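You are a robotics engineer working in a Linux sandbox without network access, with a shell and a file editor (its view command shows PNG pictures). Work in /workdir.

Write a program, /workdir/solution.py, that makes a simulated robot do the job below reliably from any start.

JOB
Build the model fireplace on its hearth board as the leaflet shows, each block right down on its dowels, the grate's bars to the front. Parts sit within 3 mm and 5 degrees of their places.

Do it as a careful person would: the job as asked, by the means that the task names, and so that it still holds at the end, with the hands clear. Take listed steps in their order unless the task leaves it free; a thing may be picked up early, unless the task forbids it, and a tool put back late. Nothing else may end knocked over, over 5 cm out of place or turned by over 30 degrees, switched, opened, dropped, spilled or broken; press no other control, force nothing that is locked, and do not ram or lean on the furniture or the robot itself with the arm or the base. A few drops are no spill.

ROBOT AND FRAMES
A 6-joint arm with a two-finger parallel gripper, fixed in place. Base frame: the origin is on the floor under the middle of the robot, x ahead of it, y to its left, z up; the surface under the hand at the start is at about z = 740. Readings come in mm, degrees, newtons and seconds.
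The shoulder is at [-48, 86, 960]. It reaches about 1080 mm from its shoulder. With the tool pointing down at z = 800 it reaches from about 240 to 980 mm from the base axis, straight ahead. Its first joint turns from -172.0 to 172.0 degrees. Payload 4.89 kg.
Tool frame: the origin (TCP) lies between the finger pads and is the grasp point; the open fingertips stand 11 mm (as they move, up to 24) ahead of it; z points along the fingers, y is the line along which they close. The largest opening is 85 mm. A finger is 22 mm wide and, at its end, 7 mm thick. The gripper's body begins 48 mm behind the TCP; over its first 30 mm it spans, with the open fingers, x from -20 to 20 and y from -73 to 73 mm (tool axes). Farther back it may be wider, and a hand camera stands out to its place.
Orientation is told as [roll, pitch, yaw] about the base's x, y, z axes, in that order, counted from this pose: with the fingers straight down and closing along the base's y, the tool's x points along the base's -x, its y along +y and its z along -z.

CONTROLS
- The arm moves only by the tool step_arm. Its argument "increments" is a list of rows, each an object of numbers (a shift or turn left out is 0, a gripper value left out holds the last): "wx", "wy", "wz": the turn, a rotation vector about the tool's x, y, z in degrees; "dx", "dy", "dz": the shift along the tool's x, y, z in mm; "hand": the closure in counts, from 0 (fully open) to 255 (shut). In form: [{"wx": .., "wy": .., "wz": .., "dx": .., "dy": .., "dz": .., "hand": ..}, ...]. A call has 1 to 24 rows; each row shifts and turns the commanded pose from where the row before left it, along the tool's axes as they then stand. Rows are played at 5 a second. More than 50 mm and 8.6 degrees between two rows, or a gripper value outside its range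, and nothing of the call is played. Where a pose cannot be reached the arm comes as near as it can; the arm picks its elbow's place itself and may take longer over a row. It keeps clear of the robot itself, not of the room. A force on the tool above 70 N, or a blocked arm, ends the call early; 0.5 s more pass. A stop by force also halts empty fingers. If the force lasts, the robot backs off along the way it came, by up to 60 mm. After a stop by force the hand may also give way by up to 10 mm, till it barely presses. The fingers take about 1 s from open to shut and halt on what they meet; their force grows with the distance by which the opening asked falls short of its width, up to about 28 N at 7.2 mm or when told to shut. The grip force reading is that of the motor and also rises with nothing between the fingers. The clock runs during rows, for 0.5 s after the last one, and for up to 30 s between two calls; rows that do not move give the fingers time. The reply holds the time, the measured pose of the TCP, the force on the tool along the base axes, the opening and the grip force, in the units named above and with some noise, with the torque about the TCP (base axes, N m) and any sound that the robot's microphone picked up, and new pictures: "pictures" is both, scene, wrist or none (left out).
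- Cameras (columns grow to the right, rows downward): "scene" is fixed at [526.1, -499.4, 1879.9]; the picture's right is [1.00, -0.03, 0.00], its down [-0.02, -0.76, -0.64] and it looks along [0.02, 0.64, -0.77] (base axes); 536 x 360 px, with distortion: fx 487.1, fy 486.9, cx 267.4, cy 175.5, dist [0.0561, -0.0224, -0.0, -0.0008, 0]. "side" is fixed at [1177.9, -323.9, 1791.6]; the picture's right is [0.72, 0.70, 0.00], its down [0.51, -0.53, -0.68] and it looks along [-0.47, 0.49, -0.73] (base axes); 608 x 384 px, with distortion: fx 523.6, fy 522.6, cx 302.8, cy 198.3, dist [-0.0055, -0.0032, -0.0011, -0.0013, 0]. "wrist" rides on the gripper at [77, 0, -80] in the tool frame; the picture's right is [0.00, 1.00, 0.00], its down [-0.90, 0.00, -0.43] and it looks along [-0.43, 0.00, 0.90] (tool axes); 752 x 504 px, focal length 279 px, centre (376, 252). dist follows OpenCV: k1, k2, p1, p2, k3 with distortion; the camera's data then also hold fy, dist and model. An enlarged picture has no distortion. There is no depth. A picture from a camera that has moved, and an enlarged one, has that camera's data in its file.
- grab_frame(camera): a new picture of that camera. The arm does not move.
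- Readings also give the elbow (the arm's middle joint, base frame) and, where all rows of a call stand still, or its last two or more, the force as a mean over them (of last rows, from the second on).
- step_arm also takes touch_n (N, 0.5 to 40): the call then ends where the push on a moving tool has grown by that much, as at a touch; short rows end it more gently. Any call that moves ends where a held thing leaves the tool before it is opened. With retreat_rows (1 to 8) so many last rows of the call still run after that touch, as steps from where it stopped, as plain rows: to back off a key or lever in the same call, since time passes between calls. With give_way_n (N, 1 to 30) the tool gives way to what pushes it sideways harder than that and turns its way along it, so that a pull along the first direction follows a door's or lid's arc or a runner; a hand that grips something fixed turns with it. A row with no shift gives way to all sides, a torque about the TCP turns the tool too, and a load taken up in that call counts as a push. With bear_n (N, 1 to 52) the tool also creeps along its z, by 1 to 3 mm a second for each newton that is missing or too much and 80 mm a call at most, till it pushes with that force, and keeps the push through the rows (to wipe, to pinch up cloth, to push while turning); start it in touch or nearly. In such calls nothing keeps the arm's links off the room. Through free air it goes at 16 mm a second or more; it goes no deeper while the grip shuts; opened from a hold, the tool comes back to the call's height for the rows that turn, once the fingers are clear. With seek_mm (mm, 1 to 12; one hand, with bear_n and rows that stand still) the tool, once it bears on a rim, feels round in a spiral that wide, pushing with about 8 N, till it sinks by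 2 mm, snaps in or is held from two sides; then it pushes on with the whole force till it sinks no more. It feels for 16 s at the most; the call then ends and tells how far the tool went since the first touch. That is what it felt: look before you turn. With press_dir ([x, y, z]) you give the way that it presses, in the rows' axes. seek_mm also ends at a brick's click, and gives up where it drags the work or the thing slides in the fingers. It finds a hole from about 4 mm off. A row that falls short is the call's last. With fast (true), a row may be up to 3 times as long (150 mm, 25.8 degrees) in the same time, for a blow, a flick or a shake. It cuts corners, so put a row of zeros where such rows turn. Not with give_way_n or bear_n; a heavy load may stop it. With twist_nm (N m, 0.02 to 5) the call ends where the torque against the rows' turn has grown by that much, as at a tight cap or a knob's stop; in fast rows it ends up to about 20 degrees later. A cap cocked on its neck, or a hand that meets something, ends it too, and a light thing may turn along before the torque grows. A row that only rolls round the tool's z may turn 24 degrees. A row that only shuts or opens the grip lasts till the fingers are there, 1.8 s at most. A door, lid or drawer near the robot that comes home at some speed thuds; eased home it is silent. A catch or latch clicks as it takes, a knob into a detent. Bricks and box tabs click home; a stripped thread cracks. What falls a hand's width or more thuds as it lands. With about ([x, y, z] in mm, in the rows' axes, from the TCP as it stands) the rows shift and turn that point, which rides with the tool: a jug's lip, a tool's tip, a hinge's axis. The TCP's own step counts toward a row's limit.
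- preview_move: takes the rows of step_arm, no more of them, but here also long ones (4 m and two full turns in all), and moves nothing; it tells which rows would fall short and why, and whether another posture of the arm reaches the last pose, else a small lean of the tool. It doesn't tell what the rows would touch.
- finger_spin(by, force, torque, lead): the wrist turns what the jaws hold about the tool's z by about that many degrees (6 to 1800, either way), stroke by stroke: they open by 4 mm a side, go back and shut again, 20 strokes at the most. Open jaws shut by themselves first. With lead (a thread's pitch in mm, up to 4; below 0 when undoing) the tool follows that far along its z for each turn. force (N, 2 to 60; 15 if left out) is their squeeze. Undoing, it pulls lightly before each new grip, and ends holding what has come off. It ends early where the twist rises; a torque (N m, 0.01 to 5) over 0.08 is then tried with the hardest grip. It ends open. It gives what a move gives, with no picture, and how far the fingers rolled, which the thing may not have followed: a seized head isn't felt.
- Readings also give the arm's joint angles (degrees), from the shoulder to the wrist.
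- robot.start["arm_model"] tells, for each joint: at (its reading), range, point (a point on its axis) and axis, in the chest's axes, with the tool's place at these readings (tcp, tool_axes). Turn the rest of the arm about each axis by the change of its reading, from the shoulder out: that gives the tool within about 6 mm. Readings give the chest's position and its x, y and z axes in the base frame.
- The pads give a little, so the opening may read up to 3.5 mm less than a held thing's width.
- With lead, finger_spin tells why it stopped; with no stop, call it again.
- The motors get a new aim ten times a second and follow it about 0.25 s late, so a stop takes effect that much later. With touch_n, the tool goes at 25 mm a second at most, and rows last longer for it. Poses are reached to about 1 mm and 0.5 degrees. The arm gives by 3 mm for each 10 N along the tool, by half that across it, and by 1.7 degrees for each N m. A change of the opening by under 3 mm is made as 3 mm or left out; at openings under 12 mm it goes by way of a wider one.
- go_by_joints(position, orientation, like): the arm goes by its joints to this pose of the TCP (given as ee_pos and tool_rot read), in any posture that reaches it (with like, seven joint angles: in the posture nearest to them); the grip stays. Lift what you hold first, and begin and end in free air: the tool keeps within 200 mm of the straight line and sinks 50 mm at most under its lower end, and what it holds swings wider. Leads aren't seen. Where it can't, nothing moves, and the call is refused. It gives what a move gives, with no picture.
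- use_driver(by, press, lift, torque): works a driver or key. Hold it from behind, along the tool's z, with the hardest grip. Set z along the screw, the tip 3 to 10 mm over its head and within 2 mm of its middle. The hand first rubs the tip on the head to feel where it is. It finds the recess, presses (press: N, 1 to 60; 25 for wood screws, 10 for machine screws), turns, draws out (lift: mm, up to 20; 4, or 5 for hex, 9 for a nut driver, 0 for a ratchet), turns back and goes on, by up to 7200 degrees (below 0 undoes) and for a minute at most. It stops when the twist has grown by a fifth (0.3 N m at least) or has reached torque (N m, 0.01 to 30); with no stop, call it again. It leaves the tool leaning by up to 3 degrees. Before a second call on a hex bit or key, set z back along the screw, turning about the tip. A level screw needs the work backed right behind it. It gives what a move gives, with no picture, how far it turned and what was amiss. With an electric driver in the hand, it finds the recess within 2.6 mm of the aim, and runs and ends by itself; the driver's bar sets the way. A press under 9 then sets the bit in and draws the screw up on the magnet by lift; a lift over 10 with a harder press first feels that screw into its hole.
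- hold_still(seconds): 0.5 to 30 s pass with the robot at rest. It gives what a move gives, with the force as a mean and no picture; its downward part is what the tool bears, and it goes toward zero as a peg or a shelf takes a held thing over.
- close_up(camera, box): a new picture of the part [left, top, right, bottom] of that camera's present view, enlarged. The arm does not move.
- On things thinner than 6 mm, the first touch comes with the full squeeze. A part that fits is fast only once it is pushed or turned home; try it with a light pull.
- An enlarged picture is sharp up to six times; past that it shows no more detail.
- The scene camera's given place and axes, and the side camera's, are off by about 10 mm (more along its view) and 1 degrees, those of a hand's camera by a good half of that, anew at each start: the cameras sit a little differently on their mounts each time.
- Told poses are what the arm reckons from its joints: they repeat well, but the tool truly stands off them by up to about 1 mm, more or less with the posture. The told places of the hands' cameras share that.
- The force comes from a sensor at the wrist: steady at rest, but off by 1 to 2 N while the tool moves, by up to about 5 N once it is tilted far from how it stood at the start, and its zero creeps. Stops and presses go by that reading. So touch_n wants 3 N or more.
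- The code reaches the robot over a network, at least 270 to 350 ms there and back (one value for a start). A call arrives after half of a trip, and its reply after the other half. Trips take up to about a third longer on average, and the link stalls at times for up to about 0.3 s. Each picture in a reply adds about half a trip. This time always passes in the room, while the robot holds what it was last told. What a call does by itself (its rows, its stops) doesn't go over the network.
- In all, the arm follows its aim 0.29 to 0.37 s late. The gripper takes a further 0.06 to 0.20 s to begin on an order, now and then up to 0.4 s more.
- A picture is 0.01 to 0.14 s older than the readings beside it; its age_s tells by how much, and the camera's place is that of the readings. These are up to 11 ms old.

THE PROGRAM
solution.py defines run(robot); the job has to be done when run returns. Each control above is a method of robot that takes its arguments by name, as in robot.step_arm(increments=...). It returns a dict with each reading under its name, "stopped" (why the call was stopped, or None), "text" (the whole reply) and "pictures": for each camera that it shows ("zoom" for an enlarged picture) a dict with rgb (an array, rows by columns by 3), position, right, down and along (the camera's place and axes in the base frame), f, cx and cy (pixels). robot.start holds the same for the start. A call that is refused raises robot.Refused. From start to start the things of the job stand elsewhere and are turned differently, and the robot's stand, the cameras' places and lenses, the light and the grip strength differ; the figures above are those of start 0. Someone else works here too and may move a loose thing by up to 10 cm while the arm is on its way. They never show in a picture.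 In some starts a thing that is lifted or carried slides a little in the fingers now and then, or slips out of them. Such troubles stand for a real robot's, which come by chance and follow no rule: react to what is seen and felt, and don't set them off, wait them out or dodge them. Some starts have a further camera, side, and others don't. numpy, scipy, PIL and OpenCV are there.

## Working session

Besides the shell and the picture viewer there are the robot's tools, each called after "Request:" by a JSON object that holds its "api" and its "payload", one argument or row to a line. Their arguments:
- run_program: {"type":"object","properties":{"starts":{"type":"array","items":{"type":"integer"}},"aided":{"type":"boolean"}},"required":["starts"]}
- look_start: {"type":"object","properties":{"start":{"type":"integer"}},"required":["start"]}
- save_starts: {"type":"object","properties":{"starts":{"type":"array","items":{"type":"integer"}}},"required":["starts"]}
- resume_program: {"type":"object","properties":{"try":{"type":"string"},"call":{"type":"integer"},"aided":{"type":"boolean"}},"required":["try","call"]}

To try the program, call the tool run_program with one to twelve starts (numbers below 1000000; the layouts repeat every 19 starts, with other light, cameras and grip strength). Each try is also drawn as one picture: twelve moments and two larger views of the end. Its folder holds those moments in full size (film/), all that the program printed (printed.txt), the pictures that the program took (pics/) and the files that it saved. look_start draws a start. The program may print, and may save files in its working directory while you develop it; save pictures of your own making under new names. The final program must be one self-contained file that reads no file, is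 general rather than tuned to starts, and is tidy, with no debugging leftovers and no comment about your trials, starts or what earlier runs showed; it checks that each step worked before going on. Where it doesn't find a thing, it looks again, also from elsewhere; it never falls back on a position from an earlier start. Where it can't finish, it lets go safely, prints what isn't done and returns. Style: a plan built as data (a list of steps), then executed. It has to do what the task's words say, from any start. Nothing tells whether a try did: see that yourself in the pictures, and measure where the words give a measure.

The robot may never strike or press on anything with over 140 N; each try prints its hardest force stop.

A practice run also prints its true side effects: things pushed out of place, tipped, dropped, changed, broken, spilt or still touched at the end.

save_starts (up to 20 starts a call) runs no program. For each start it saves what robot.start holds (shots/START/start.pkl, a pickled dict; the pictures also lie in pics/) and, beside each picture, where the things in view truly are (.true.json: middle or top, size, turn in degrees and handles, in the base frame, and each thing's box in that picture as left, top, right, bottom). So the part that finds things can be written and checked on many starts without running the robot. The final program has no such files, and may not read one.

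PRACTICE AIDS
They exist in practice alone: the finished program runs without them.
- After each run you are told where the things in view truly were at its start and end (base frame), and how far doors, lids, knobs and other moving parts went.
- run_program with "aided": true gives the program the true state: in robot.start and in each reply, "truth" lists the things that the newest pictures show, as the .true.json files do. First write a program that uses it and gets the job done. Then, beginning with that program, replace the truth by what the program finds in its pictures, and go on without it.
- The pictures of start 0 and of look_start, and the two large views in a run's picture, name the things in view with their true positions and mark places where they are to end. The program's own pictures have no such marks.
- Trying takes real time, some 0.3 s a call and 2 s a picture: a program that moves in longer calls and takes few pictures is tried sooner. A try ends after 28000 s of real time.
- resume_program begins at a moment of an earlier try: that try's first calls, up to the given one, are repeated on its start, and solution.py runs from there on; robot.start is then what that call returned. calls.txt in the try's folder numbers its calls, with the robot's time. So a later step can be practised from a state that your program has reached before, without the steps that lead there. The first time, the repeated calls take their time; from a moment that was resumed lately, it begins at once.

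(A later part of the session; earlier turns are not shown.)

```bash
cd /workdir && cat src/70_build.py
```

```text
# ---------------------------------------------------------------- building

GIVE = 0.3
SEATED = 1.2
GENTLE = 12
IN_PLACE, ALIGNED = 2.0, 3.5
MOVES, SETBACKS = 10, 30


@dataclass
class Load:
    """A part in the fingers: its pose in the tool's frame when it was gripped, and now."""

    kind: Kind
    grasp: Grasp
    gripped: np.ndarray
    imprint: Imprint = None

    def __post_init__(self):
        self.held = self.gripped

    def tool(self, at):
        """The tool's pose that holds the part at a pose."""
        return at @ inverse(self.held)


class Builder(Scout):
    """Carries out the steps of a plan, and checks each."""

    def __init__(self, robot, plan):
        super().__init__(robot)
        self.plan, self.load = plan, None

    @property
    def left(self):
        return [step for step in self.plan if step not in self.done]

    def record(self, steps):
        self.done = steps
        self.room.hearth = Thing(hearth_with(steps), self.room.hearth.pose)

    def places(self, step):
        """A step's place, at each of the turns that leave its part alike."""
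        return [self.room.hearth.pose @ pose(*step.place, rz=turn) for turn in step.kind.turns]

    def in_hand(self):
        return Thing(self.load.kind, self.arm.at @ self.load.held)

    def shape(self):
        """The hand, with the part that it holds."""
        return Boxes.joined([super().shape()] + ([hanging(self.load.kind, self.load.held)] if self.load else []))

    def choose(self, step):
        """The next move towards a step, and whether it ends in the step's place."""
        room = self.room
        parts = [part for part in room.loose if part.kind is step.kind]
        if len(parts) < sum(other.kind is step.kind for other in self.left):
            raise Trouble(f"a {step.kind.name} is not in sight")
        strays = [part for part in room.loose if room.on_hearth(part)]
        if len(strays) == 1 and strays[0] in parts:
            parts, strays = strays, []
        places = [(0.0, place) for place in self.places(step)]
        for planner, some in [(plan_aside, strays), (plan_next, parts), (plan_shift, parts)]:
            moves = [move for move in (planner(room, part, places) for part in some) if move]
            if moves:
                move = min(moves, key=lambda m: m.cost)
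                return move, any(move.target is place for _, place in places)
        raise Trouble(f"the {step.name} can't be reached")

    def sight(self, views, part):
        """A part as some views show it, perhaps facing another way, and how sure that is."""
        others = self.room.things(part)
        turns = (0, 90, 180, 270) if part.kind.turns == (0,) and part.upright else (0,)
        fits = [fit(views, Thing(part.kind, part.pose @ pose(rz=turn)), others) for turn in turns]
        scores = [sure + part.lead * (turn == 0) for (_, sure), turn in zip(fits, turns)]
        seen, sure = fits[np.argmax(scores)]
        seen.lead = min(np.diff(sorted([0] + scores))[-1], 0.2)
        note("pre" if part in self.room.loose else "placed", views, seen, sure, [*numbers(inverse(part.pose) @ seen.pose), 100 * seen.lead])
        if part.kind.round and part.upright:
            seen.pose = moved(part.pose, seen.middle - part.middle)
        return seen, sure

    def aim_at(self, move):
        """Look at a part from just above. Returns whether it faces the way that the move was planned for."""
        part, grasp, planned = move.part, move.grasp, move.part.pose
        self.look_out(grasp.taking(part))
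        self.arm.set_width(grasp.width + GRIP_PLAY)
        self.travel(raised(grasp.taking(part), move.lift))
        seen, sure = self.sight([self.look(part.points)], part)
        if sure < (SURE if part.upright else GLIMPSE):
            raise Trouble(f"the {part.kind.name} is no longer where it was")
        part.pose, part.lead = seen.pose, seen.lead
        return apart(planned, part.pose)[1] < 45

    def take(self, move):
        """Grip a part and lift it."""
        arm, room, part, grasp = self.arm, self.room, move.part, move.grasp
        self.handled = part
        arm.go(raised(grasp.taking(part), move.lift))
        if arm.lower(move.lift, step=5):
            raise Trouble(f"the fingers met something on their way to the {part.kind.name}")
        error = numbers(inverse(arm.at) @ grasp.taking(part))
        arm.set_width(0)
        note("grip", None, None, arm.width - grasp.width, error)
        if abs(arm.width - grasp.width) > 4:
            raise Trouble(f"the {part.kind.name} is not in the fingers")
        room.loose.remove(part)
        self.load = Load(part.kind, grasp, pose(error[0], 0, error[2], ry=error[4]) @ inverse(grasp.tool))
        view = self.look(self.in_hand().points)
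        note("gripped", view, self.in_hand())
        self.load.imprint = Imprint(view, self.in_hand())
        arm.go(raised(arm.aim, move.lift), 15)

    def track(self, hidden=False):
        """Check that the part is still in the fingers and, unless it is hidden, see how it has slid."""
        load = self.load
        if abs(self.arm.width - load.grasp.width) > 4:
            raise Trouble(f"the {load.kind.name} has left the fingers")
        if hidden:
            return
        view = self.look(apply(self.arm.at @ load.gripped, load.kind.points))
        slide, sure = load.imprint.slide(view)
        load.held = slide @ load.gripped
        note("held", view, self.in_hand(), sure, numbers(pose(z=-12) @ slide @ pose(z=12)))

    def carry(self, target, height):
        load = self.load
        self.arm.follow(self.room.carry(self.arm.aim, raised(load.tool(target), height),
                                        load.grasp.hand(), hanging(load.kind, load.held)))
        self.track()

    def sight_hearth(self, move):
        """Measure again where the hearth stands, past the part in the fingers; from aside if that hides it."""
        room, load = self.room, self.load
        for aside in (0, 40, 80):
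            at = moved(raised(load.tool(move.target), move.drop), -aside * room.table.pose[:3, 1])
            if aside and self.visit([at]):
                self.track()
            view = self.look(room.hearth.points)
            hearth, sure = fit([view], room.hearth, room.things(room.hearth) + [self.in_hand()], (3, 1.5, 0.8))
            note("hearth", view, hearth, sure, numbers(inverse(room.hearth.pose) @ hearth.pose))
            if sure > GLIMPSE:
                room.hearth = hearth
                return
        raise Trouble("the hearth board is no longer where it was")

    def over(self, target, which=np.mean):
        """How far the corners of the part in the fingers are over a pose."""
        body = corners(self.load.kind.body)
        return which((apply(self.in_hand().pose, body) - apply(target, body))[:, 2])

    def hold_at(self, target):
        self.arm.settle(self.load.tool(target), self.load.held[:3, 3])

    def thread(self, target, gate):
        """Feel a part past a gate, and push it on once it is past. Returns the place as felt."""
        arm = self.arm
        for offset in gate.offsets:
            tried = moved(target, self.room.hearth.pose[:3, :2] @ offset)
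            self.hold_at(raised(tried, gate.level + 2))
            arm.lower(7, 3, step=0.3)
            note("push", None, None, 3, [self.over(target), *offset, self.over(target, max)])
            for force in gate.forces:
                depth = self.over(target)
                if depth > SEATED and (force <= GENTLE or self.over(target, max) < gate.level - 0.5):
                    arm.lower(depth + 3 + GIVE * force, force)
                    note("push", None, None, force, [self.over(target), *offset, self.over(target, max)])
            self.track(gate.hidden)
            if self.over(target) < -3:
                raise Trouble(f"there is nothing under the {self.load.kind.name}")
            if self.over(target, max) < gate.level - 2.5:
                return moved(tried, -self.room.hearth.pose[:3, 1] * offset[1])
            arm.go(raised(arm.aim, gate.level + 5 - self.over(target, min)), 5)
        raise Trouble(f"the {self.load.kind.name} does not go down into its place")

    def set_down(self, target):
        """Lower the part till it stands."""
        self.hold_at(raised(target, 5))
        touched = self.arm.lower(14)
        note("stand", None, None, touched, [self.over(target)])
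        if not touched or self.over(target) > 3:
            raise Trouble(f"the {self.load.kind.name} does not come to stand")

    def let_go(self, height):
        self.arm.set_width(self.load.grasp.width + RELEASE_PLAY)
        self.handled, self.load = self.in_hand(), None
        self.arm.go(raised(self.arm.aim, height), 15)

    def press(self, step, target):
        """Press a block home with the shut fingers, and feel that it is right down."""
        arm, room = self.arm, self.room
        arm.set_width(0)
        spots = [apply(target, [x, y, step.kind.size[2] + tip_length(0)]) for x, y in step.press]
        yaws = sorted(heading(target[:, 0]) + np.arange(0, 360, 90),
                      key=lambda yaw: abs(wrapped(yaw - tool_angles(arm.aim)[0])))
        for force in (20, 40):
            heights = []
            for spot in spots:
                free = [at for at in (tool_pose(spot, yaw) for yaw in yaws)
                        if room.clearance([raised(at, 3)], self.hand().boxes, room.obstacles()) > 2]
                if not free:
                    raise Trouble(f"there is no room to press the {step.name}")
                self.travel(raised(free[0], 24))
                arm.lower(12, step=4) or arm.lower(15 + GIVE * force, force)
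                heights.append(arm.at[2, 3] - spot[2])
                arm.go(raised(free[0], 24))
            note("press", None, None, force, heights)
            if -2 * SEATED < min(heights) and max(heights) < SEATED:
                return
        raise Trouble(f"the {step.name} is not right down")

    def confirm(self, step, part, views):
        """See how a part stands at its place; one on dowels can only stand right."""
        self.handled = part
        seen, sure = self.sight(views, part)
        if sure < FAINT:
            raise Trouble(f"the {step.name} is not to be seen in its place")
        self.room.loose.append(part if step.gates else seen)

    def complete(self, step):
        """If a part stands in a step's place, press it home and count the step as done."""
        room = self.room
        for part, place in itertools.product(room.loose, self.places(step)):
            shift, turn = apart(place, part.pose)
            if part.kind is step.kind and shift < IN_PLACE and turn < (20 if part.kind.round else ALIGNED):
                self.handled, part.pose = part, place
                if step.press:
                    self.press(step, place)
                room.loose.remove(part)
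                self.handled = None
                return self.record(self.done + [step])

    def review(self):
        """After a mishap at the hearth: see that the parts without dowels are in place, if they can be got at."""
        room, views = self.room, []
        if not self.handled or self.handled.boxes.grown(40).lifts(room.hearth.boxes).max() == -np.inf:
            return
        for step in [step for step in self.done if not step.gates]:
            done, part = self.done, Thing(step.kind, self.places(step)[0], lead=0.1)
            self.record([other for other in done if other is not step])
            if plan_move(room, part, [(0.0, part.pose)]):
                views = views or self.inspect(raised(room.hearth.pose, SLAB_TOP)[:3, 3])
                self.confirm(step, part, views)
                self.complete(step)
            else:
                self.record(done)

    def relocate(self, move):
        """Put a part down elsewhere on the table."""
        self.carry(move.target, move.drop)
        self.set_down(move.target)
        self.let_go(move.drop)
        self.room.loose.append(Thing(move.part.kind, move.target))

    def install(self, step, move):
        """Put a part into its place on the hearth."""
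        room = self.room
        place = inverse(room.hearth.pose) @ move.target
        self.carry(move.target, move.drop)
        self.sight_hearth(move)
        target = felt = room.hearth.pose @ place
        self.travel(raised(self.load.tool(target), move.drop))
        for gate in step.gates:
            felt = self.thread(felt, gate)
        if not step.gates:
            self.set_down(target)
        self.let_go(move.drop)
        part = Thing(step.kind, target, lead=0.1)
        self.confirm(step, part, [self.look(part.points)])

    def advance(self, step):
        """One move towards a step: into its place, or to where it can be taken better."""
        move, final = self.choose(step)
        note("== " + step.name, None, None, final, np.r_[tool_angles(move.grasp.tool), move.grasp.tool[:3, 3], move.lift, move.drop, 10 * move.part.pose[2, :3]])
        if self.aim_at(move):
            self.take(move)
            if final:
                self.install(step, move)
            else:
                self.relocate(move)
        self.handled = None

    def rise(self, shape):
        """Go straight up till a shape in the tool's frame is clear, or as far as the arm reaches."""
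        arm, height = self.arm, self.room.hover(self.arm.aim, shape)
        path = (raised(arm.aim, h + 10) for h in np.arange(0, 20 if height is None else height, 10))
        arm.follow(list(itertools.takewhile(arm.kinematics.posture, path)))

    def free_hand(self):
        """After a setback: put down what is still held, and rise clear."""
        arm, room, load = self.arm, self.room, self.load
        if load:
            self.handled = part = self.in_hand()
        if load and arm.width > 5:
            self.rise(hanging(load.kind, load.held))
            for _, target in spots(room, part, [lying(part.kind, part.pose)]):
                way = approach(room, Thing(part.kind, target), target @ load.grasp.tool, load.grasp, RELEASE_PLAY)
                if way:
                    self.carry(target, way[1])
                    self.set_down(target)
                    self.let_go(way[1])
                    return
            raise Trouble(f"there is no room to put the {load.kind.name} down")
        self.load = None
        if room.hearth:
            self.rise(self.hand().boxes)

    def carry_out(self, step):
        for _ in range(MOVES):
            self.complete(step)
            if step in self.done:
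                return
            self.advance(step)
        raise Trouble(f"the {step.name} does not get to its place")

    def build(self):
        """Work through the plan, taking stock afresh after each setback. Returns the last one."""
        setback = None
        for _ in range(SETBACKS):
            try:
                self.free_hand()
                self.take_stock([step.kind for step in self.left])
                self.review()
                for step in self.left:
                    self.carry_out(step)
                break
            except Trouble as trouble:
                setback = trouble
                note("TROUBLE " + str(trouble))
        return setback

    def withdraw(self):
        """End with the hand empty and well clear of the model."""
        arm, room = self.arm, self.room
        with contextlib.suppress(Trouble):
            self.free_hand()
        with contextlib.suppress(Trouble):
            if self.load:
                arm.lower(arm.aim[2, 3] - TABLE_TOP, step=5)
                self.let_go(max(self.handled.kind.size))
            if room.hearth:
                self.visit(self.facing(raised(room.hearth.pose, 150)[:3, 3], 0, 45, distance=260))
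                note("end", self.look(), room.hearth)


def run(robot):
    builder = Builder(robot, PLAN)
    setback = builder.build()
    builder.withdraw()
    if builder.left:
        print(f"Not done: {', '.join(step.name for step in builder.left)}. Last setback: {setback}.")
    else:
        print("The fireplace is built.")
```

```bash
cd /workdir && cat src/45_search.py
```

```text
# ---------------------------------------------------------------- finding things

GLIMPSE, FAINT, SURE, CLEAR = 0.3, 0.42, 0.5, 0.6


class Grid:
    """A level grid round a frame's origin, onto which pictures are laid at any height."""

    def __init__(self, frame, length, depth, cell):
        self.cell = cell
        self.shape = int(length / cell), int(depth / cell)
        self.frame = frame @ pose(-length / 2, -depth / 2)

    def lay(self, view, image, height=0.0, outside=0):
        seen = inverse(view.pose) @ raised(self.frame, height)
        focal = view.focal * view.camera.zoom
        lens = np.array([[focal, 0, view.centre[0]], [0, focal, view.centre[1]], [0, 0, 1]])
        warp = lens @ (seen[:3, [0, 1, 3]] * [self.cell, self.cell, 1])
        return cv2.warpPerspective(image.astype(np.float32), warp, self.shape, borderValue=outside,
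                                   flags=cv2.INTER_NEAREST | cv2.WARP_INVERSE_MAP)

    def place(self, column, row, turn):
        return self.frame @ pose(column * self.cell, row * self.cell, rz=turn)

    def outline(self, mask):
        """The pose, length and width of the least rectangle round a mask."""
        (column, row), (length, width), turn = cv2.minAreaRect(cv2.findNonZero(mask.astype(np.uint8)))
        if length < width:
            length, width, turn = width, length, turn + 90
        return self.place(column, row, turn), (length + 1) * self.cell, (width + 1) * self.cell

    def rectangles(self, area, length, width, count, rim=np.inf, edges=None):
        """The poses at which a rectangle, or its rim alone, best fits a map of areas and one of edges."""
        reach = int((np.hypot(length, width) / 2 + 12) / self.cell)
        x, y = np.mgrid[-reach:reach + 1, -reach:reach + 1][::-1] * self.cell
        turns = np.arange(0, 180, np.clip(300 / max(length, width), 2, 15))
        size = [fft.next_fast_len(n + reach) for n in area.shape]
        maps = [fft.fft2(m, size) for m in ([area] if edges is None else [area, edges])]
        best, turn = np.zeros((2, *area.shape), np.float32)
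        for angle in turns:
            c, s = np.cos(np.radians(angle)), np.sin(np.radians(angle))
            along, across = np.abs(c * x + s * y) - length / 2, np.abs(c * y - s * x) - width / 2
            out = np.maximum(along, across)
            inner, outer, line = (out < -1) & (out > -rim), (out > 2) & (out < 9), np.exp(-(out / self.cell) ** 2)
            kernels = [inner / inner.sum() - 0.6 * outer / outer.sum(),
                       2 * line / line.sum() * np.sign(along - across) * complex(c, -s) ** 2]
            score = fft.ifft2(sum(m * fft.fft2(k.astype(np.complex64), size) for m, k in zip(maps, kernels)))
            score = score.real[reach:, reach:][:area.shape[0], :area.shape[1]]
            turn[score > best] = angle
            best = np.maximum(best, score)
        for _ in range(count):
            _, score, _, (column, row) = cv2.minMaxLoc(best)
            if score > 0.25:
                yield self.place(column, row, turn[row, column])
            cv2.circle(best, (column, row), int((min(length, width) / 4 + 4) / self.cell), 0, -1)


def blobs(mask, least):
    """The connected pieces of a mask with at least so many cells, the largest first."""
    count, labels, stats, _ = cv2.connectedComponentsWithStats(mask.astype(np.uint8))
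    areas = stats[:, cv2.CC_STAT_AREA]
    return [labels == k for k in sorted(range(1, count), key=lambda k: -areas[k]) if areas[k] >= least]


def crowding(values):
    """How many of some lengths lie near each mm, counted from the least."""
    return np.convolve(np.bincount(np.int32(values - values.min())), np.hanning(13), "same")


def find_table(views, height):
    """The table and the walls round it, from the straight edges of the wood that the views show."""
    grid = Grid(pose(400, 0, height), 2400, 2400, 4.0)
    votes = sum(grid.lay(view, view.bare_table) for view in views)
    pieces = blobs(cv2.morphologyEx(np.uint8(votes > 0), cv2.MORPH_OPEN, disc(21)), 1500)
    if not pieces:
        raise Trouble("the table is not in sight")
    rows, columns = np.nonzero(cv2.morphologyEx(np.uint8(np.any(pieces, axis=0)), cv2.MORPH_GRADIENT, disc(3)))
    rim = apply(grid.frame, np.c_[columns, rows, 0 * rows] * grid.cell)
    turn = max(np.arange(0, 90, 0.1), key=lambda turn: sum(
        np.square(crowding(values)).sum() for values in apply(pose(rz=-turn), rim).T[:2]))
    fits = []
    for frame in (pose(z=height, rz=turn + quarter) for quarter in range(0, 360, 90)):
        low, high = np.transpose([[side * (min(side * values) + crowding(side * values)[:40].argmax())
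                                   for side in (1, -1)] for values in apply(inverse(frame), rim).T[:2]])
        fits.append((frame @ pose(*(low + high) / 2), high - low))
    at, size = max(fits, key=lambda f: (f[1][0] > f[1][1], f[0][:3, 1] @ f[0][:3, 3]))
    return [Thing(kind, at) for kind in furniture(*size)]


def ground(things, points):
    """The height of the topmost thing under each point; the table comes first."""
    probes = Boxes([pose(*point[:2]) for point in points], np.zeros((len(points), 3)))
    return np.maximum(probes.lifts(Boxes.joined([t.boxes for t in things])), things[0].pose[2, 3])


def best_views(views, point, count):
    """The views that show a point largest and most nearly from above."""
    showing = [v for v in views if v.shows(v.pixels(point), 15)]
    return sorted(showing, key=lambda v: -v.scale(point) * unit(v.pose[:3, 3] - point)[2] ** 4)[:count]


def find_hearth(views, table, kind):
    """The hearth board by its red rim, and its front by the slab that lies on it."""
    grid = Grid(table.pose, *table.kind.size[:2], 4.0)
    fits = []
    for view in views:
        rim = (view.colour[..., 1] > 0.06) & (view.colour[..., 0] > -0.05)
        for at in grid.rectangles(grid.lay(view, rim, HEARTH.size[2]), *HEARTH.size[:2], 1, rim=20):
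            fits += [fit([view], Thing(kind, at @ pose(rz=turn)), [table], (10, 6, 3, 1.5),
                         (10, 10, 8, 1, 1, 5)) for turn in (0, 180)]
    hearth, sure = max(fits, key=lambda f: f[1], default=(None, 0))
    if sure < SURE:
        raise Trouble("the hearth board is not in sight")
    return Thing(kind, pose(*hearth.pose[:2, 3], table.pose[2, 3], rz=heading(hearth.pose[:, 0])))


class Fall:
    """The search for a fallen part: many poses, each let down on what is there, are tried on the views."""

    STRIDE = 4

    def __init__(self, views, known, kind, place):
        self.known, self.kind, self.place = known[:1] + known[2:], kind, place
        self.views = sorted(best_views(views, place, len(views)), key=lambda view: -view.scale(place))[:6]
        self.maps = [self.evidence(view) for view in self.views]
        self.grid = Grid(pose(*place[:2]), 480, 480, 4.0)
        cells = [self.grid.place(column, row, 0)[:3, 3] for row, column in np.ndindex(self.grid.shape)]
        self.ground = cv2.erode(np.float32(ground(self.known, cells)).reshape(self.grid.shape), disc(3))
        marks = np.array(list(itertools.product((-1, -0.8, -0.4, 0, 0.4, 0.8, 1), repeat=3)))
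        marks = marks[np.isin((np.abs(marks) == 1).sum(1), (1, 2))]
        self.points, self.outward = marks * kind.size / 2, np.trunc(marks)
        on_edge = np.abs(self.outward).sum(1) == 2
        spans = np.where(self.outward, 1, np.array(kind.size) / 5).prod(1)
        self.area, self.length = spans * ~on_edge, spans * on_edge
        self.along = (self.outward == 0) * on_edge[:, None]

    def evidence(self, view):
        """Coarse maps: the odds for the part against what is known there, that thing's distance, and edges."""
        rows, columns = np.mgrid[0:view.shape[1]:self.STRIDE, 0:view.shape[0]:self.STRIDE]
        solids, depth = view.cast(np.c_[columns.ravel(), rows.ravel()].astype(float), self.known)
        names = finishes(solids)
        colour = cv2.blur(view.colour, (self.STRIDE,) * 2)[rows, columns].reshape(-1, 3)

        def like(finish):
            return np.exp(-0.5 * np.square((colour - finish) / [0.1, 0.07, 0.55]).sum(1))

        usual = like([FINISH[name] for name in names])
        own = np.max([like(FINISH[name]) for name in set(finishes(self.kind.solids)) - {"wood", "log", "hole"}], 0)
        odds = (own - usual) / (own + usual + 0.05) * (np.isfinite(depth) & ~np.isin(names, ("hand", "paper")))
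        edges = cv2.GaussianBlur(view.edges(2.0), (0, 0), 2.0)[rows, columns]
        return np.float32(np.dstack([np.c_[odds, np.minimum(depth, 2000)].reshape(edges.shape), edges]))

    def sunk(self, points):
        """How far the deepest of some points lies under the top of what is there."""
        cells = apply(inverse(self.grid.frame), points)[..., :2] / self.grid.cell
        return (View.sample(self.ground, cells.round()) - points[..., 2]).max(-1)

    def tried(self, poses):
        """Let poses of the part's middle down till they touch. Returns how far the views bear each out."""
        turns, total = poses[:, :3, :3].transpose(0, 2, 1), np.zeros(len(poses))
        points = self.points @ turns + poses[:, None, :3, 3]
        rise = self.sunk(points)
        poses[:, 2, 3] += rise
        points[..., 2] += rise[:, None]
        for view, maps in zip(self.views, self.maps):
            sight = view.pose[:3, 3] - points
            distance = np.linalg.norm(sight, axis=2)
            facing = (sight @ poses[:, :3, :3] * self.outward).max(2) / distance
            pixels = view.pixels(points)
            odds, depth, *edge = np.moveaxis(View.sample(maps, pixels / self.STRIDE), 2, 0)
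            x, y = np.moveaxis(unit(view.pixels(points + self.along @ turns) - pixels), 2, 0)
            lined = edge[0] * (y * y - x * x) - edge[1] * 2 * x * y
            seen = (facing > 0) & (distance < depth + 6)
            total = total + (seen * facing * odds) @ self.area + 8 * (seen * lined) @ self.length
        return total

    def likeliest(self, spread):
        """The pose of the part's bulk, by random steps uphill from many beginnings."""
        random = np.random.default_rng(0)
        rests = itertools.islice(itertools.cycle(self.kind.all_rests), 2000)
        poses = np.array([pose(rz=random.uniform(0, 360)) @ rest for rest in rests] * 2)
        poses[2000:, :3, :3] = Rotation.random(2000, random).as_matrix()
        poses[:, :3, 3] = self.place + random.normal(0, spread, (len(poses), 3))
        scores = np.concatenate([self.tried(some) for some in np.split(poses, 4)])
        for keep, reach in zip(np.geomspace(200, 10, 24).astype(int), np.geomspace(10, 1, 24)):
            steps = random.normal(0, reach, (800 // keep * keep, 6))
            steps[:keep] = steps[random.random(steps.shape) < 0.5] = 0
            poses = np.tile(poses[np.argsort(-scores)[:keep]], (800 // keep, 1, 1))
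            poses[:, :3, :3] = Rotation.from_rotvec(1.5 * steps[:, 3:], True).as_matrix() @ poses[:, :3, :3]
            poses[:, :3, 3] += steps[:, :3]
            scores = self.tried(poses).reshape(-1, keep)
            poses, scores = poses[scores.argmax(0) * keep + np.arange(keep)], scores.max(0)
        return poses[scores.argmax()] @ pose(*-self.kind.body.mean(0))


class Survey:
    """What stands on the table, from the space that the views leave when the bare top is cut away."""

    LEVELS = [*range(0, 88, 4), *range(88, 200, 12)]

    def __init__(self, views, known, likely):
        self.views, self.known, self.likely = [], list(known), list(likely)
        self.table = known[0]
        self.grid = Grid(self.table.pose, *self.table.kind.size[:2], 2.0)
        self.heights = np.full(self.grid.shape[::-1], self.LEVELS[-1])
        self.add(views)

    def add(self, views):
        self.views += views
        for view in views:
            bare = cv2.erode(view.bare_table, disc(3))
            for below, height in itertools.pairwise(self.LEVELS):
                self.heights[(self.heights >= height) & (self.grid.lay(view, bare, height) > 0)] = below

    def unexplained(self, height):
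        """For each cell, how many views show something unknown at a height."""
        return sum(self.grid.lay(v, v.unexplained(self.known), height) for v in self.views)

    def layer(self, height, beside):
        """At a height: the share of the views that show something unknown, and their edges there."""
        area, edges, count = 0, 0, 0.5
        for view in self.views:
            free = 1 - view.silhouette(beside + [view.hand])
            laid = self.grid.lay(view, np.dstack([view.lines, view.unexplained(self.known), free]), height)
            turn = np.exp(2j * np.radians(heading(view.pose[:3, 0] @ self.grid.frame[:3, :3])))
            edges = edges + (laid[..., 0] - 1j * laid[..., 1]) * laid[..., 3] * np.complex64(turn)
            area, count = area + laid[..., 2], count + laid[..., 3]
        return area / count, edges / count

    def match(self, kind, guesses, least=SURE, count=3, reaches=(6, 3, 1.5, 1)):
        """The guess that the pictures bear out best, fitted to them; None if they bear out none."""
        things = [t for t in self.likely if t.kind is kind] + [Thing(kind, at) for at in guesses]
        fits = [fit(best_views(self.views, t.middle, count), t, self.known, reaches) for t in things]
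        taken = Boxes.joined([t.boxes for t in self.known[2:]])
        for thing, sure in sorted(fits, key=lambda f: -f[1]):
            if sure > least and thing.boxes.gap(taken) > -DOWEL - 1:
                note_sure(thing, sure)
                self.known.append(thing)
                return thing
        return None

    def guesses(self, kind):
        """Where a part that stands upright may be, by its top face."""
        length, width, height = kind.size
        area, edges = self.layer(height, self.known[2:])
        return [at @ pose(rz=turn) for at in self.grid.rectangles(area, length, width, 3, edges=edges)
                for turn in range(0, 360 // len(kind.turns), 180 if abs(length - width) > 8 else 90)]

    def locate(self, kind, place):
        """Roughly where a part lies that has fallen far or near from a place."""
        return Fall(self.views, self.known, kind, place).likeliest(75)[:3, 3]

    def propose(self, kind, place):
        """Add how a part most likely lies at a place to the poses that are worth trying."""
        fall = Fall(self.views, self.known, kind, place)
        at, views, known = fall.likeliest(35), fall.views[:4], fall.known
        flips = [Thing(kind, at @ flip) for flip in kind.flips]
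        depths = np.array([fall.sunk(flip.points) for flip in flips])
        part, sure = max((fit(views, flip, known, (4, 2, 1.5, 1), ANYHOW)
                          for flip in itertools.compress(flips, depths < depths.min() + DOWEL - 2)),
                         key=lambda f: f[1])
        level = moved(lying(kind, part.pose), np.r_[part.middle[:2], ground(known, [part.middle])])
        flat, flat_sure = fit(views, Thing(kind, level), known, (2, 1.5, 1))
        note("fallen " + kind.name, None, part, sure, [10 * flat_sure, *part.pose[2, :3] * 10])
        self.likely.append(flat if apart(level, part.pose)[1] < 4 and flat_sure > 0.7 * sure else part)

    def find_fixtures(self):
        """The roll of tape, and the leaflet by the front of its foot, as the table behind it can't be seen."""
        length, depth, _ = LEAFLET.size
        feet = [at @ pose(rz=180 * (at[:3, 1] @ self.table.pose[:3, 1] < 0)) @ pose(y=depth / 4)
                for at in self.grid.rectangles(np.float32(self.heights > 0), length, depth / 2, 3)]
        self.match(LEAFLET, feet, SURE, 8, (14, 8, 4))
        self.match(TAPE, self.guesses(TAPE), FAINT, 3, (14, 8, 4, 2))

    def leftovers(self, views=2):
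        """The spots where at least so many views show something unknown."""
        unknown = np.uint8((self.heights > 0) & (self.unexplained(6) >= views))
        return blobs(cv2.morphologyEx(cv2.morphologyEx(unknown, cv2.MORPH_CLOSE, disc(3)), cv2.MORPH_OPEN, disc(5)), 30)

    def clutter(self):
        """Boxes round whatever else stands on the table; a small spot is low, or under a part its shadow."""
        solids, level = [], self.table.pose[2, 3]
        for blob in self.leftovers():
            at, size, _ = self.grid.outline(blob)
            if size < 45 and ground(self.known[:1] + self.known[2:], [at[:3, 3]]) > level + 1:
                continue
            for low, high in [(0, 30), (30, 60), (60, 90), (90, 200)]:
                if low < 2 * size and (blob & (self.heights > low)).sum() > 20:
                    at, length, width = self.grid.outline(blob & (self.heights > low))
                    solids.append(Solid("stone", corners(block(length + 10, width + 10, high)), at))
        return [Thing(Kind("clutter", (0, 0, 0), solids), np.eye(4))] if solids else []
```

```bash
cd /workdir && cat src/40_vision.py; cat tmp/hooks.py; cat tmp/ed.py; cat tmp/t56.py; cat tmp/sum.py
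```

```text
# ---------------------------------------------------------------- pictures

def log_colour(rgb, blur=0.8):
    logs = np.log(cv2.GaussianBlur(rgb.astype(np.float32), (0, 0), blur) + 8)
    yellow = logs[..., 1] - logs[..., 2]
    return np.dstack([yellow, logs[..., 0] - logs[..., 1] - 0.42 * yellow, logs[..., 1]])


def shades(colour):
    """Colours in units that mix in a straight line across a blurred edge."""
    yellow, red, light = np.moveaxis(np.asarray(colour, np.float32), -1, 0)
    r, g, b = np.exp(light + red + 0.42 * yellow), np.exp(light), np.exp(light - yellow)
    return np.stack([(g - b) / 0.1, (r - g - 0.42 * (g - b)) / 0.08, g / 0.25], -1)


def disc(size):
    return cv2.getStructuringElement(cv2.MORPH_ELLIPSE, (size, size))


@dataclass
class Camera:
    """What is learnt about the wrist camera: its mount's error, its lens and the table's colour."""

    mount: np.ndarray = field(default_factory=lambda: np.eye(4))
    zoom: float = 0.9985
    wood: np.ndarray = None

    def learn_wood(self, pictures):
        colours = np.vstack([log_colour(p["rgb"])[::4, ::4].reshape(-1, 3) for p in pictures])
        wood = (colours[:, 0] > 0.22) & (np.abs(colours[:, 1]) < 0.13) & (colours[:, 2] > 4.3)
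        if wood.mean() < 0.02:
            raise Trouble("the table is not in sight")
        self.wood = np.median(colours[wood], axis=0)


class View:
    """A wrist picture, with the hand as it stood."""

    def __init__(self, camera, picture, hand=None):
        self.camera = camera
        self.hand = hand
        self.focal = picture["f"]
        self.centre = np.array([picture["cx"], picture["cy"]]) - 0.5
        self.shape = np.array(picture["rgb"].shape[1::-1])
        left, _, right = np.linalg.svd(np.stack([picture[k] for k in ("right", "down", "along")], 1))
        self.told = pose(*picture["position"])
        self.told[:3, :3] = left @ right
        self.colour = (log_colour(picture["rgb"]) - camera.wood).astype(np.float32)
        self.shades = shades(self.colour)

    @property
    def pose(self):
        return self.told @ self.camera.mount

    def pixels(self, points):
        seen = apply(inverse(self.pose), points)
        return seen[..., :2] / np.maximum(seen[..., 2:], 1.0) * self.focal * self.camera.zoom + self.centre

    def rays(self, pixels):
        flat = (pixels - self.centre) / (self.focal * self.camera.zoom)
        return unit(np.c_[flat, np.ones(len(flat))]) @ self.pose[:3, :3].T

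    def shows(self, pixels, border=0):
        return ((pixels >= border) & (pixels <= self.shape - 1 - border)).all(-1)

    def scale(self, point):
        """Pixels to a mm at a point."""
        return self.focal / max(apply(inverse(self.pose), point)[2], 1.0)

    @staticmethod
    def sample(image, pixels, outside=0):
        grid = pixels.reshape(len(pixels), -1, 2).astype(np.float32)
        found = cv2.remap(image, grid, None, cv2.INTER_LINEAR, borderValue=(outside,) * 4)
        return found.reshape(pixels.shape[:-1] + image.shape[2:])

    def bare_table(self):
        """The pixels that show the table top."""
        yellow, red, light = cv2.split(self.colour)
        wood = (np.abs(yellow) < 0.12) & (np.abs(red) < 0.06) & (light > -0.7)
        if wood.mean() > 0.1:
            yellow, red, light = (c - np.median(c[wood]) for c in (yellow, red, light))
        size = 2 * int(self.focal / 65) + 1
        groove = cv2.morphologyEx(light, cv2.MORPH_BLACKHAT, disc(size))
        glare = 0.45 * np.maximum(light, 0)
        other = (yellow < -0.12 - glare) | (yellow > 0.4) | (red > 0.13) | (light < -0.95) | (groove > 0.14)
        return 1 - cv2.morphologyEx(other.astype(np.uint8), cv2.MORPH_CLOSE, disc(size))

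    def silhouette(self, things):
        mask = np.zeros(self.shape[::-1], np.uint8)
        back = inverse(self.pose)
        for thing in things:
            for solid in thing.kind.solids:
                points = apply(back @ thing.pose, solid.points)
                near, far = points[points[:, 2] < 20], points[points[:, 2] >= 20]
                if len(far):
                    share = (20 - near[:, None, 2:]) / (far[:, 2:] - near[:, None, 2:])
                    cut = (near[:, None] + share * (far - near[:, None])).reshape(-1, 3)
                    pixels = self.pixels(apply(self.pose, np.vstack([far, cut])))
                    cv2.fillConvexPoly(mask, cv2.convexHull(pixels.round().astype(np.int32)), 1)
        return mask

    def unexplained(self, things):
        """The pixels that show neither the bare table, which comes first, nor any of the things."""
        table, *others = things
        size = 2 * int(self.focal / 130) + 1
        known = cv2.dilate(self.silhouette(others + ([self.hand] if self.hand else [])), disc(size))
        return cv2.erode(self.silhouette([table]), disc(3 * size)) & (1 - known) & (1 - self.bare_table)

    def cast(self, pixels, things):
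        """The solid that each pixel shows (None for the background), and how far off it is."""
        rays = self.rays(pixels)
        nearest = np.full(len(rays), np.inf)
        solids = np.full(len(rays), None)
        low, high = pixels.min(0), pixels.max(0)
        for thing in things + ([self.hand] if self.hand else []):
            outline = self.pixels(thing.points)
            if (outline.max(0) < low).any() or (outline.min(0) > high).any():
                continue
            back = inverse(thing.pose)
            origin, turned_rays = apply(back, self.pose[:3, 3]), rays @ back[:3, :3].T
            for solid in thing.kind.solids:
                depth = solid.hit(origin, turned_rays)
                solids[depth < nearest] = solid
                nearest = np.minimum(nearest, depth)
        return solids, nearest

    def edges(self, blur):
        """For each pixel how clear an edge it lies on, and that edge's direction at twice its angle."""
        smooth = cv2.GaussianBlur(self.colour * np.float32([2, 2, 1]), (0, 0), blur)
        across, down = (cv2.Sobel(smooth, -1, dx, 1 - dx, scale=blur / 8) for dx in (1, 0))
        both = np.dstack([(across ** 2 - down ** 2).sum(2), 2 * (across * down).sum(2)])
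        strength = np.sqrt(np.linalg.norm(both, axis=2, keepdims=True))
        return both / (strength + 1e-6) / (strength + 0.05)

    def lines(self):
        return self.edges(self.focal / 280)


def finishes(solids):
    return np.array([s.finish if s else "stone" for s in solids])


def shades_of(solids):
    return shades([FINISH[name] for name in finishes(solids)])


@dataclass
class Outline:
    """Points on a part's visible edges, and where the picture shows those edges."""

    view: View
    points: np.ndarray
    normals: np.ndarray
    contrast: np.ndarray
    hollow: np.ndarray
    marks: np.ndarray = None
    found: np.ndarray = None

    @classmethod
    def of(cls, view, thing, others):
        points, normals, owners = [], [], []
        spacing = np.clip(max(thing.kind.size) * view.scale(thing.middle) / 6, 3, 7)
        for solid in thing.kind.solids:
            pixels = view.pixels(apply(thing.pose, solid.points))
            ring = cv2.convexHull(pixels.astype(np.float32), returnPoints=False)[:, 0]
            sides = pixels[np.roll(ring, -1)] - pixels[ring]
            counts = np.linalg.norm(sides, axis=1) / (1.5 if solid.finish == "hole" else spacing)
            due = np.cumsum(np.minimum(counts, 24)).round().astype(int)
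            for a, b, along, count in zip(ring, np.roll(ring, -1), sides, np.diff(due, prepend=0)):
                share = (np.arange(count)[:, None] + 0.5) / max(count, 1)
                points += list(solid.points[a] + share * (solid.points[b] - solid.points[a]))
                normals += [unit(np.array([along[1], -along[0]]))] * count
                owners += [solid] * count
        points, normals = np.reshape(points, (-1, 3)), np.reshape(normals, (-1, 2))
        pixels = view.pixels(apply(thing.pose, points))
        keep = view.shows(pixels, 3)
        if not keep.any():
            return cls(view, points[keep], normals[keep], points[keep], keep[keep])
        beside = np.vstack([pixels - 0.8 * normals, pixels + 1.5 * normals])
        inner, outer = np.split(view.cast(beside, [thing] + others)[0], 2)
        contrast = shades_of(outer) - shades_of(inner)
        keep &= (inner == np.array(owners)) & (finishes(outer) != "hand")
        keep &= np.linalg.norm(contrast, axis=1) > 1.2
        return cls(view, points[keep], normals[keep], contrast[keep], finishes(inner)[keep] == "hole")

    def search(self, at, reach):
        """Look along each normal for the change of colour that is due there; a hole may be light or dark."""
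        pixels = self.view.pixels(apply(at, self.points))
        steps = np.arange(-np.ceil(reach) - 1, np.ceil(reach) + 1.5)
        tangents = self.normals[:, ::-1] * [1, -1]
        grid = (pixels[:, None, None] + steps[:, None, None] * self.normals[:, None, None]
                + np.array([-1.0, 0.0, 1.0])[:, None] * tangents[:, None, None])
        colour = View.sample(self.view.shades, grid, np.nan).mean(2)
        profile = np.einsum("nsc,nc->ns", colour, unit(self.contrast))
        rise = np.nan_to_num(profile[:, 2:] - profile[:, :-2])
        rise /= np.linalg.norm(self.contrast, axis=1, keepdims=True)
        rise[self.hollow] = 2 * np.abs(rise[self.hollow])
        best = np.argmax(rise * np.exp(-0.7 * (steps[1:-1] / reach) ** 2), axis=1)
        best = np.clip(best, 1, rise.shape[1] - 2)
        before, peak, after = (rise[np.arange(len(best)), best + k] for k in (-1, 0, 1))
        bend = np.minimum(before - 2 * peak + after, -1e-6)
        offset = steps[best + 1] + np.clip(0.5 * (before - after) / bend, -1, 1)
        self.marks = pixels + offset[:, None] * self.normals
        self.found = (peak > 0.12) & (peak >= before) & (peak >= after)

    def misfit(self, at):
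        """How far the found edges lie from the part's edges, in pixels."""
        error = ((self.view.pixels(apply(at, self.points)) - self.marks) * self.normals).sum(1)
        return error[self.found]


def outlines(views, thing, others, reach):
    """The thing's outline in each view that shows it, sought within reach (mm)."""
    seen = [Outline.of(view, thing, others) for view in views]
    seen = [o for o in seen if len(o.points) >= 6]
    for outline in seen:
        outline.search(thing.pose, max(reach * outline.view.scale(thing.middle), 2.5))
    return seen


def support(seen, thing, tolerance):
    """The share of the due edges that the pictures show within tolerance (mm); holes count double."""
    near = due = 0
    for outline in seen:
        weights = 1 + outline.hollow
        limit = max(1.2, tolerance * outline.view.scale(thing.middle))
        near += weights[outline.found] @ (np.abs(outline.misfit(thing.pose)) < limit)
        due += weights.sum()
    return near / max(due, 12)


def solve(errors, spread, softness):
    """Robust Gauss-Newton for a few numbers, each held near zero by its spread."""
    values = np.zeros(len(spread))
    for _ in range(5):
        now = errors(values)
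        slope = np.stack([(errors(values + step) - now) / 1e-3 for step in 1e-3 * np.eye(len(spread))], 1)
        weight = 1 / (softness ** 2 + now ** 2)
        hold = 1 / np.square(spread)
        values -= np.linalg.solve((slope.T * weight) @ slope + np.diag(hold),
                                  (slope.T * weight) @ now + hold * values)
    return values


LEVEL = (10, 10, 0, 0, 0, 15)
ANYHOW = (3, 3, 3, 3, 3, 3)


def fit(views, thing, others, reaches=(6, 3, 1.5, 0.8), freedom=LEVEL):
    """The thing moved onto its edges in the views, and how well they bear it out.

    freedom tells how far it may shift along and turn about the base's axes.
    """
    free = np.flatnonzero(freedom)
    pivot = pose(*thing.middle)
    held = inverse(pivot) @ thing.pose
    total = np.zeros(6)

    def placed(change):
        values = total.copy()
        values[free] += change
        return pivot @ pose(*values) @ held

    for reach in reaches:
        seen = outlines(views, thing, others, reach)
        if sum(o.found.sum() for o in seen) < 8:
            return thing, 0.0
        softness = max(0.5, reach * np.mean([o.view.scale(thing.middle) for o in seen]) / 4)
        total[free] += solve(lambda change: np.concatenate([o.misfit(placed(change)) for o in seen]),
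                             np.array(freedom, float)[free], softness)
        thing = Thing(thing.kind, placed(0.0))
    reach = max(reaches[-1], 1.5)
    return thing, support(outlines(views, thing, others, reach), thing, 0.6 * reach)


def calibrate(camera, views, hearth, others, rise):
    """Fit the camera's mount and the hearth's pose, its height within rise, to several views."""
    seen = []
    for reach in (16, 10, 6, 3, 1.5, 1, 0.8):
        seen = outlines(views, hearth, others, reach)
        if len(seen) < 3:
            return hearth, 0.0
        mount, zoom, at = camera.mount, camera.zoom, hearth.pose

        def errors(change):
            camera.mount, camera.zoom = mount @ pose(*change[:6]), zoom + change[6] / 100
            hearth.pose = at @ pose(*change[7:10], rz=change[10])
            return np.concatenate([o.misfit(hearth.pose) for o in seen])

        errors(solve(errors, [5, 5, 8, 0.6, 0.6, 0.6, 0.02, 10, 10, rise, 3],
                     max(0.5, reach / 2)))
    return hearth, support(seen, hearth, 0.5)


PALM = np.cos(np.radians(63))


class Imprint:
    """The edges that a part shows as it is gripped; by them it is followed in the fingers."""

    def __init__(self, view, part):
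        edges = view.edges(1.5)
        strength = np.linalg.norm(edges, axis=2)
        fingers = Thing(Kind("fingers", (0, 0, 0), view.hand.kind.solids[:6]), view.hand.pose)
        inside = cv2.dilate(view.silhouette([part]), disc(9)) > cv2.dilate(view.silhouette([fingers]), disc(5))
        peaks = inside & (strength >= cv2.dilate(strength, disc(5))) & (strength > 0.25)
        pixels = np.argwhere(peaks)[np.argsort(-strength[peaks])[:600], ::-1].astype(float)
        pixels = pixels[view.rays(pixels) @ view.hand.pose[:3, 2] > PALM]
        if len(pixels) < 30:
            raise Trouble(f"the {part.kind.name} can't be seen in the fingers")
        inward = unit(view.pixels(part.middle) - pixels)
        depth = np.full(len(pixels), np.inf)
        for step in range(0, 12, 2):
            depth = np.where(np.isinf(depth), view.cast(pixels + step * inward, [part])[1], depth)
        pixels, depth = pixels[np.isfinite(depth)], depth[np.isfinite(depth)]
        self.points = apply(inverse(view.hand.pose), view.pose[:3, 3] + view.rays(pixels) * depth[:, None])
        self.edges = View.sample(edges, pixels)
        self.rig = inverse(view.pose) @ view.hand.pose
        middle = self.points.mean(0)
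        sight = middle - inverse(self.rig)[:3, 3]
        self.frame = pose(*middle, ry=np.degrees(np.arctan2(sight[0], sight[2])))

    def slides(self, values):
        """Shifts across and along the line of sight and turns between the pads, as poses of the tool."""
        turns = {angle: pose(ry=angle) for angle in np.unique(values[:, 2])}
        poses = np.array([turns[angle] for angle in values[:, 2]])
        poses[:, [0, 2], 3] = values[:, :2]
        return self.frame @ poses @ inverse(self.frame)

    def likeness(self, view, edges, values, stride=1):
        """How well a view shows the imprint after each slide; the grip's own picture would give 1."""
        poses = view.pose @ self.rig @ self.slides(values)
        points = self.points[::stride] @ poses[:, :3, :3].transpose(0, 2, 1) + poses[:, None, :3, 3]
        found = View.sample(edges, view.pixels(points))
        return (found * self.edges[::stride]).sum((1, 2)) / np.square(self.edges[::stride]).sum()

    def slide(self, view):
        """How the part has moved along the pads, in the tool's frame, and how sure that is."""
        sharp = view.edges(1.5)
        grid = np.array(list(itertools.product(np.arange(-8, 12, 0.5), np.arange(-9, 16, 1.5), range(-14, 15))))
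        rough = self.likeness(view, cv2.GaussianBlur(sharp, (0, 0), 2.5), grid, 1 + len(self.points) // 200)
        best = np.vstack([np.zeros(3), grid[np.argsort(-rough)[:12]]])
        around = np.array(list(itertools.product((0, -1, 1), (0, -3, 3), (0, -2, 2))))
        for step in (0.2, 0.2, 0.2, 0.1, 0.1, 0.1, 0.05, 0.05, 0.025, 0.025):
            tried = best[:, None] + step * around
            scores = self.likeness(view, sharp, tried.reshape(-1, 3)).reshape(len(best), -1)
            best = tried[np.arange(len(best)), scores.argmax(1)]
        still = self.likeness(view, sharp, np.zeros((1, 3)))[0]
        slide = self.slides(best)[scores.max(1).argmax()] if scores.max() > 1.08 * still else np.eye(4)
        return slide, scores.max()

import pickle, time, traceback, io, sys
_log=open('log.txt','w'); _n=[0]
_View_init=View.__init__
def _vi(self,camera,picture,hand=None):
    _View_init(self,camera,picture,hand); self.picture=picture; self.w=round(_B.arm.width)
View.__init__=_vi
def note_sure(t,s): t.sure=s
def _pack(v):
    p={k:v.picture[k] for k in('position','right','down','along','f','cx','cy')}
    p['jpg']=cv2.imencode('.png',v.picture['rgb'])[1]
    return p,(v.w,v.hand.pose)
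def note(tag,view=None,thing=None,value=0,vec=()):
    _n[0]+=1
    tr=''
    if thing is not None and _B.truth and tag!='lookout':
        pts=thing.kind.points if thing.kind.name!='hearth board' else HEARTH.points
        mid=apply(thing.pose,(pts.min(0)+pts.max(0))/2)
        c=[t for t in _B.truth if t['name'].endswith(thing.kind.name)]
        if c:
            t=min(c,key=lambda t:np.linalg.norm(t['centre']-mid))
            tr='true-est(tool) %s yaw %.0f tilt %s'%(np.round((t['centre']-mid)@_B.arm.at[:3,:3],1).tolist(),(t['yaw']-heading(thing.pose[:,0])+90)%180-90,t['tilt'])
    print(f'{_n[0]:3d} c{_B.calls if _B else 0} {tag:10s} {float(value):.2f}',np.round(np.array(vec,float),1).tolist(),tr,file=_log,flush=True)
    if tag.startswith('TROUBLE'): print('c%d'%_B.calls,tag[8:70])
    if view is not None and len(view if isinstance(view,list) else [0]):
        vs=view if isinstance(view,list) else [view]; cam=vs[0].camera
        pickle.dump(dict(views=[_pack(v) for v in vs],kind=thing and thing.kind.name,pose=thing and thing.pose,mount=cam.mount,zoom=cam.zoom,wood=cam.wood,hearth=_B.room.hearth.pose,done=[s.name for s in _B.done],truth=_B.truth,
            clutter=[(s.own,s.frame) for t in _B.room.fixtures if t.kind.name=='clutter' for s in t.kind.solids],
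            things=[(t.kind.name,t.pose,t.kind.size) for t in _B.room.things()]),open(f'n{_n[0]:03d}_{tag}.pkl','wb'))
_B=None
_bi=Builder.__init__
def _merge(new):
    T=_B.truth=list(_B.truth or []); fresh=[]
    for t in new:
        same=[x for x in T if x['name']==t['name'] and not any(x is f for f in fresh)]
        full=len([x for x in T if x['name']==t['name']])>=(2 if t['name'] in('log rack','brick pier') else 1)
        if same:
            x=min(same,key=lambda x:np.linalg.norm(np.subtract(x['centre'],t['centre'])))
            if full or np.linalg.norm(np.subtract(x['centre'],t['centre']))<12: T[:]=[y for y in T if y is not x]
        T.append(t); fresh.append(t)
class _Count:
    def __init__(s,r): s.r=r
    def __getattr__(s,k):
        v=getattr(s.r,k)
        if k in('step_arm','close_up','grab_frame','hold_still'):
            def f(**kw):
                _B.calls+=1; out=v(**kw)
                if out.get('truth'): _merge(out['truth'])
                if out.get('stopped') and 'as much as was asked' not in out['stopped']: print('    stop c%d:'%_B.calls,out['stopped'][:110],np.round(numbers(inverse(_B.room.hearth.pose)@_B.in_hand().pose)[:3]) if _B.load else '',file=_log,flush=True)
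                return out
            return f
        return v
def _binit(self,robot,plan):
    global _B; _B=self; self.calls=0; self.truth=None; _bi(self,_Count(robot),plan)
Builder.__init__=_binit
_run=run
def run(robot):
    t0=time.time()
    if 'arm_model' in robot.start: pickle.dump({k:robot.start[k] for k in('arm_model','chest position','ee_pos')},open('start.pkl','wb'))
    try: _run(robot)
    except Exception: traceback.print_exc(file=_log); _log.flush(); print('EXC',sys.exc_info()[1])
    print('calls',_B.calls,'t',_B.arm.reading['time_s'],'real',round(time.time()-t0))
def sub(p,*pairs):
    p='/workdir/src/'+p+'.py'; s=open(p).read()
    for a,b in pairs:
        assert s.count(a)==1,(p,s.count(a),a); s=s.replace(a,b)
    open(p,'w').write(s)
def between(p,a,b,new):
    p='/workdir/src/'+p+'.py'; s=open(p).read(); i=s.index(a); j=s.index(b,i) if b else len(s)
    open(p,'w').write(s[:i]+new+s[j:])
exec(open('/workdir/tmp/rooms.py').read())
for f,f3 in [('runs/027_start58/n238_survey.pkl','runs/027_start58/n003_survey.pkl'),('runs/027_start47/n093_pre.pkl','runs/027_start47/n003_survey.pkl')]:
    d=load(f); room=noted_room(d); d3=load(f3)
    room.table,room.walls=find_table(unpack(d3)[3:],room.hearth.pose[2,3])
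    room.fixtures=[t for t in room.fixtures if t.kind is LEAFLET]
    panel=[t for t in room.loose if t.kind is PANEL][0]; print(numbers(inverse(room.table.pose)@panel.pose),[numbers(inverse(room.table.pose)@t.pose) for t in room.fixtures])
    places=[(0.,room.hearth.pose@pose(*PLAN[6].place,rz=t)) for t in (0,180)]; P=panel.pose.copy()
    for dy in (0,3,6,10,15):
        panel.pose=moved(P,room.table.pose[:3,1]*dy); t0=time.time(); m=plan_next(room,panel,places); kind='direct'
        if not m: m=plan_move(room,panel,spots(room,panel,[lying(PANEL,panel.pose)],2)); kind='shift'
        print(dy,kind,m and (round(m.cost,1),tool_angles(m.grasp.tool),m.grasp.tool[:3,3],m.grasp.lean),'%.1fs'%(time.time()-t0))
import sys,re
for d in sys.argv[1:]:
    print('==',d); line=''
    for l in open(d+'/log.txt'):
        m=re.match(r'\s*(\d+) c(\d+) (.*?) +(-?[\d.]+) (\[.*?\])(.*)',l)
        if not m:
            if 'stop' in l or 'Error' in l: line+=' !'+l.strip()[:110].replace('the held thing left the tool','LEFT')
            continue
        n,c,tag,val,vec,tr=m.groups(); vec=eval(vec); val=float(val); tr=tr.replace('true-est(tool)','').replace('yaw','y').replace('tilt','t').replace(', ',' ')
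        e=[float(x) for x in re.findall(r'-?[\d.]+',tr)]
        if tag=='held':
            if any(vec) or val<.4 or (e and max(map(abs,e[:3]))>1.5): line+=f' held#{n} {val} ({vec[0]} {vec[2]} {vec[4]}){tr}'
        elif tag=='push': line+=f' p{val:.0f}:{vec[0]}'+(f'^{vec[3]}' if len(vec)>3 and vec[3]-vec[0]>0.65 else '')+(f'@{vec[1]},{vec[2]}' if any(vec[1:3]) else '')
        elif tag=='settle': line+='.' if val>=0.4 else ':'
        elif tag=='stand': line+=f' stand {vec[0]}'
        elif tag=='press': line+=f' PRESS{val:.0f} {vec}'
        elif tag=='hearth':
            if max(map(abs,vec))>1 or val<0.45: line+=f' HEARTH#{n} {val} {vec[:2]}'
        elif tag=='pre':
            if val<0.7: line+=f' PRE#{n} {val}'
        elif tag=='placed':
            if val<0.6 or max(map(abs,vec[:6]))>1.5: line+=f' PLACED#{n} {val} {vec[:2]+vec[5:]}'
        elif tag=='lookout':
            if val>0: line+=f' LOOK#{n} {vec}'
        elif tag=='survey':
            line+=f' S#{n}:{val:.0f}/{min(vec+[10])}'
        elif tag=='calibrated': line+=f' cal {val} {min(vec[-6:])}'
        elif tag.startswith('TROUBLE'): line+=' '+tag[:50]
        elif tag.startswith('=='): print(line); line=f'c{c} {tag[3:15]}'+('' if val else ' (shift)')
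        elif tag not in('grip','gripped'): line+=f' {tag}#{n} {val} {vec}'
    print(line)
```

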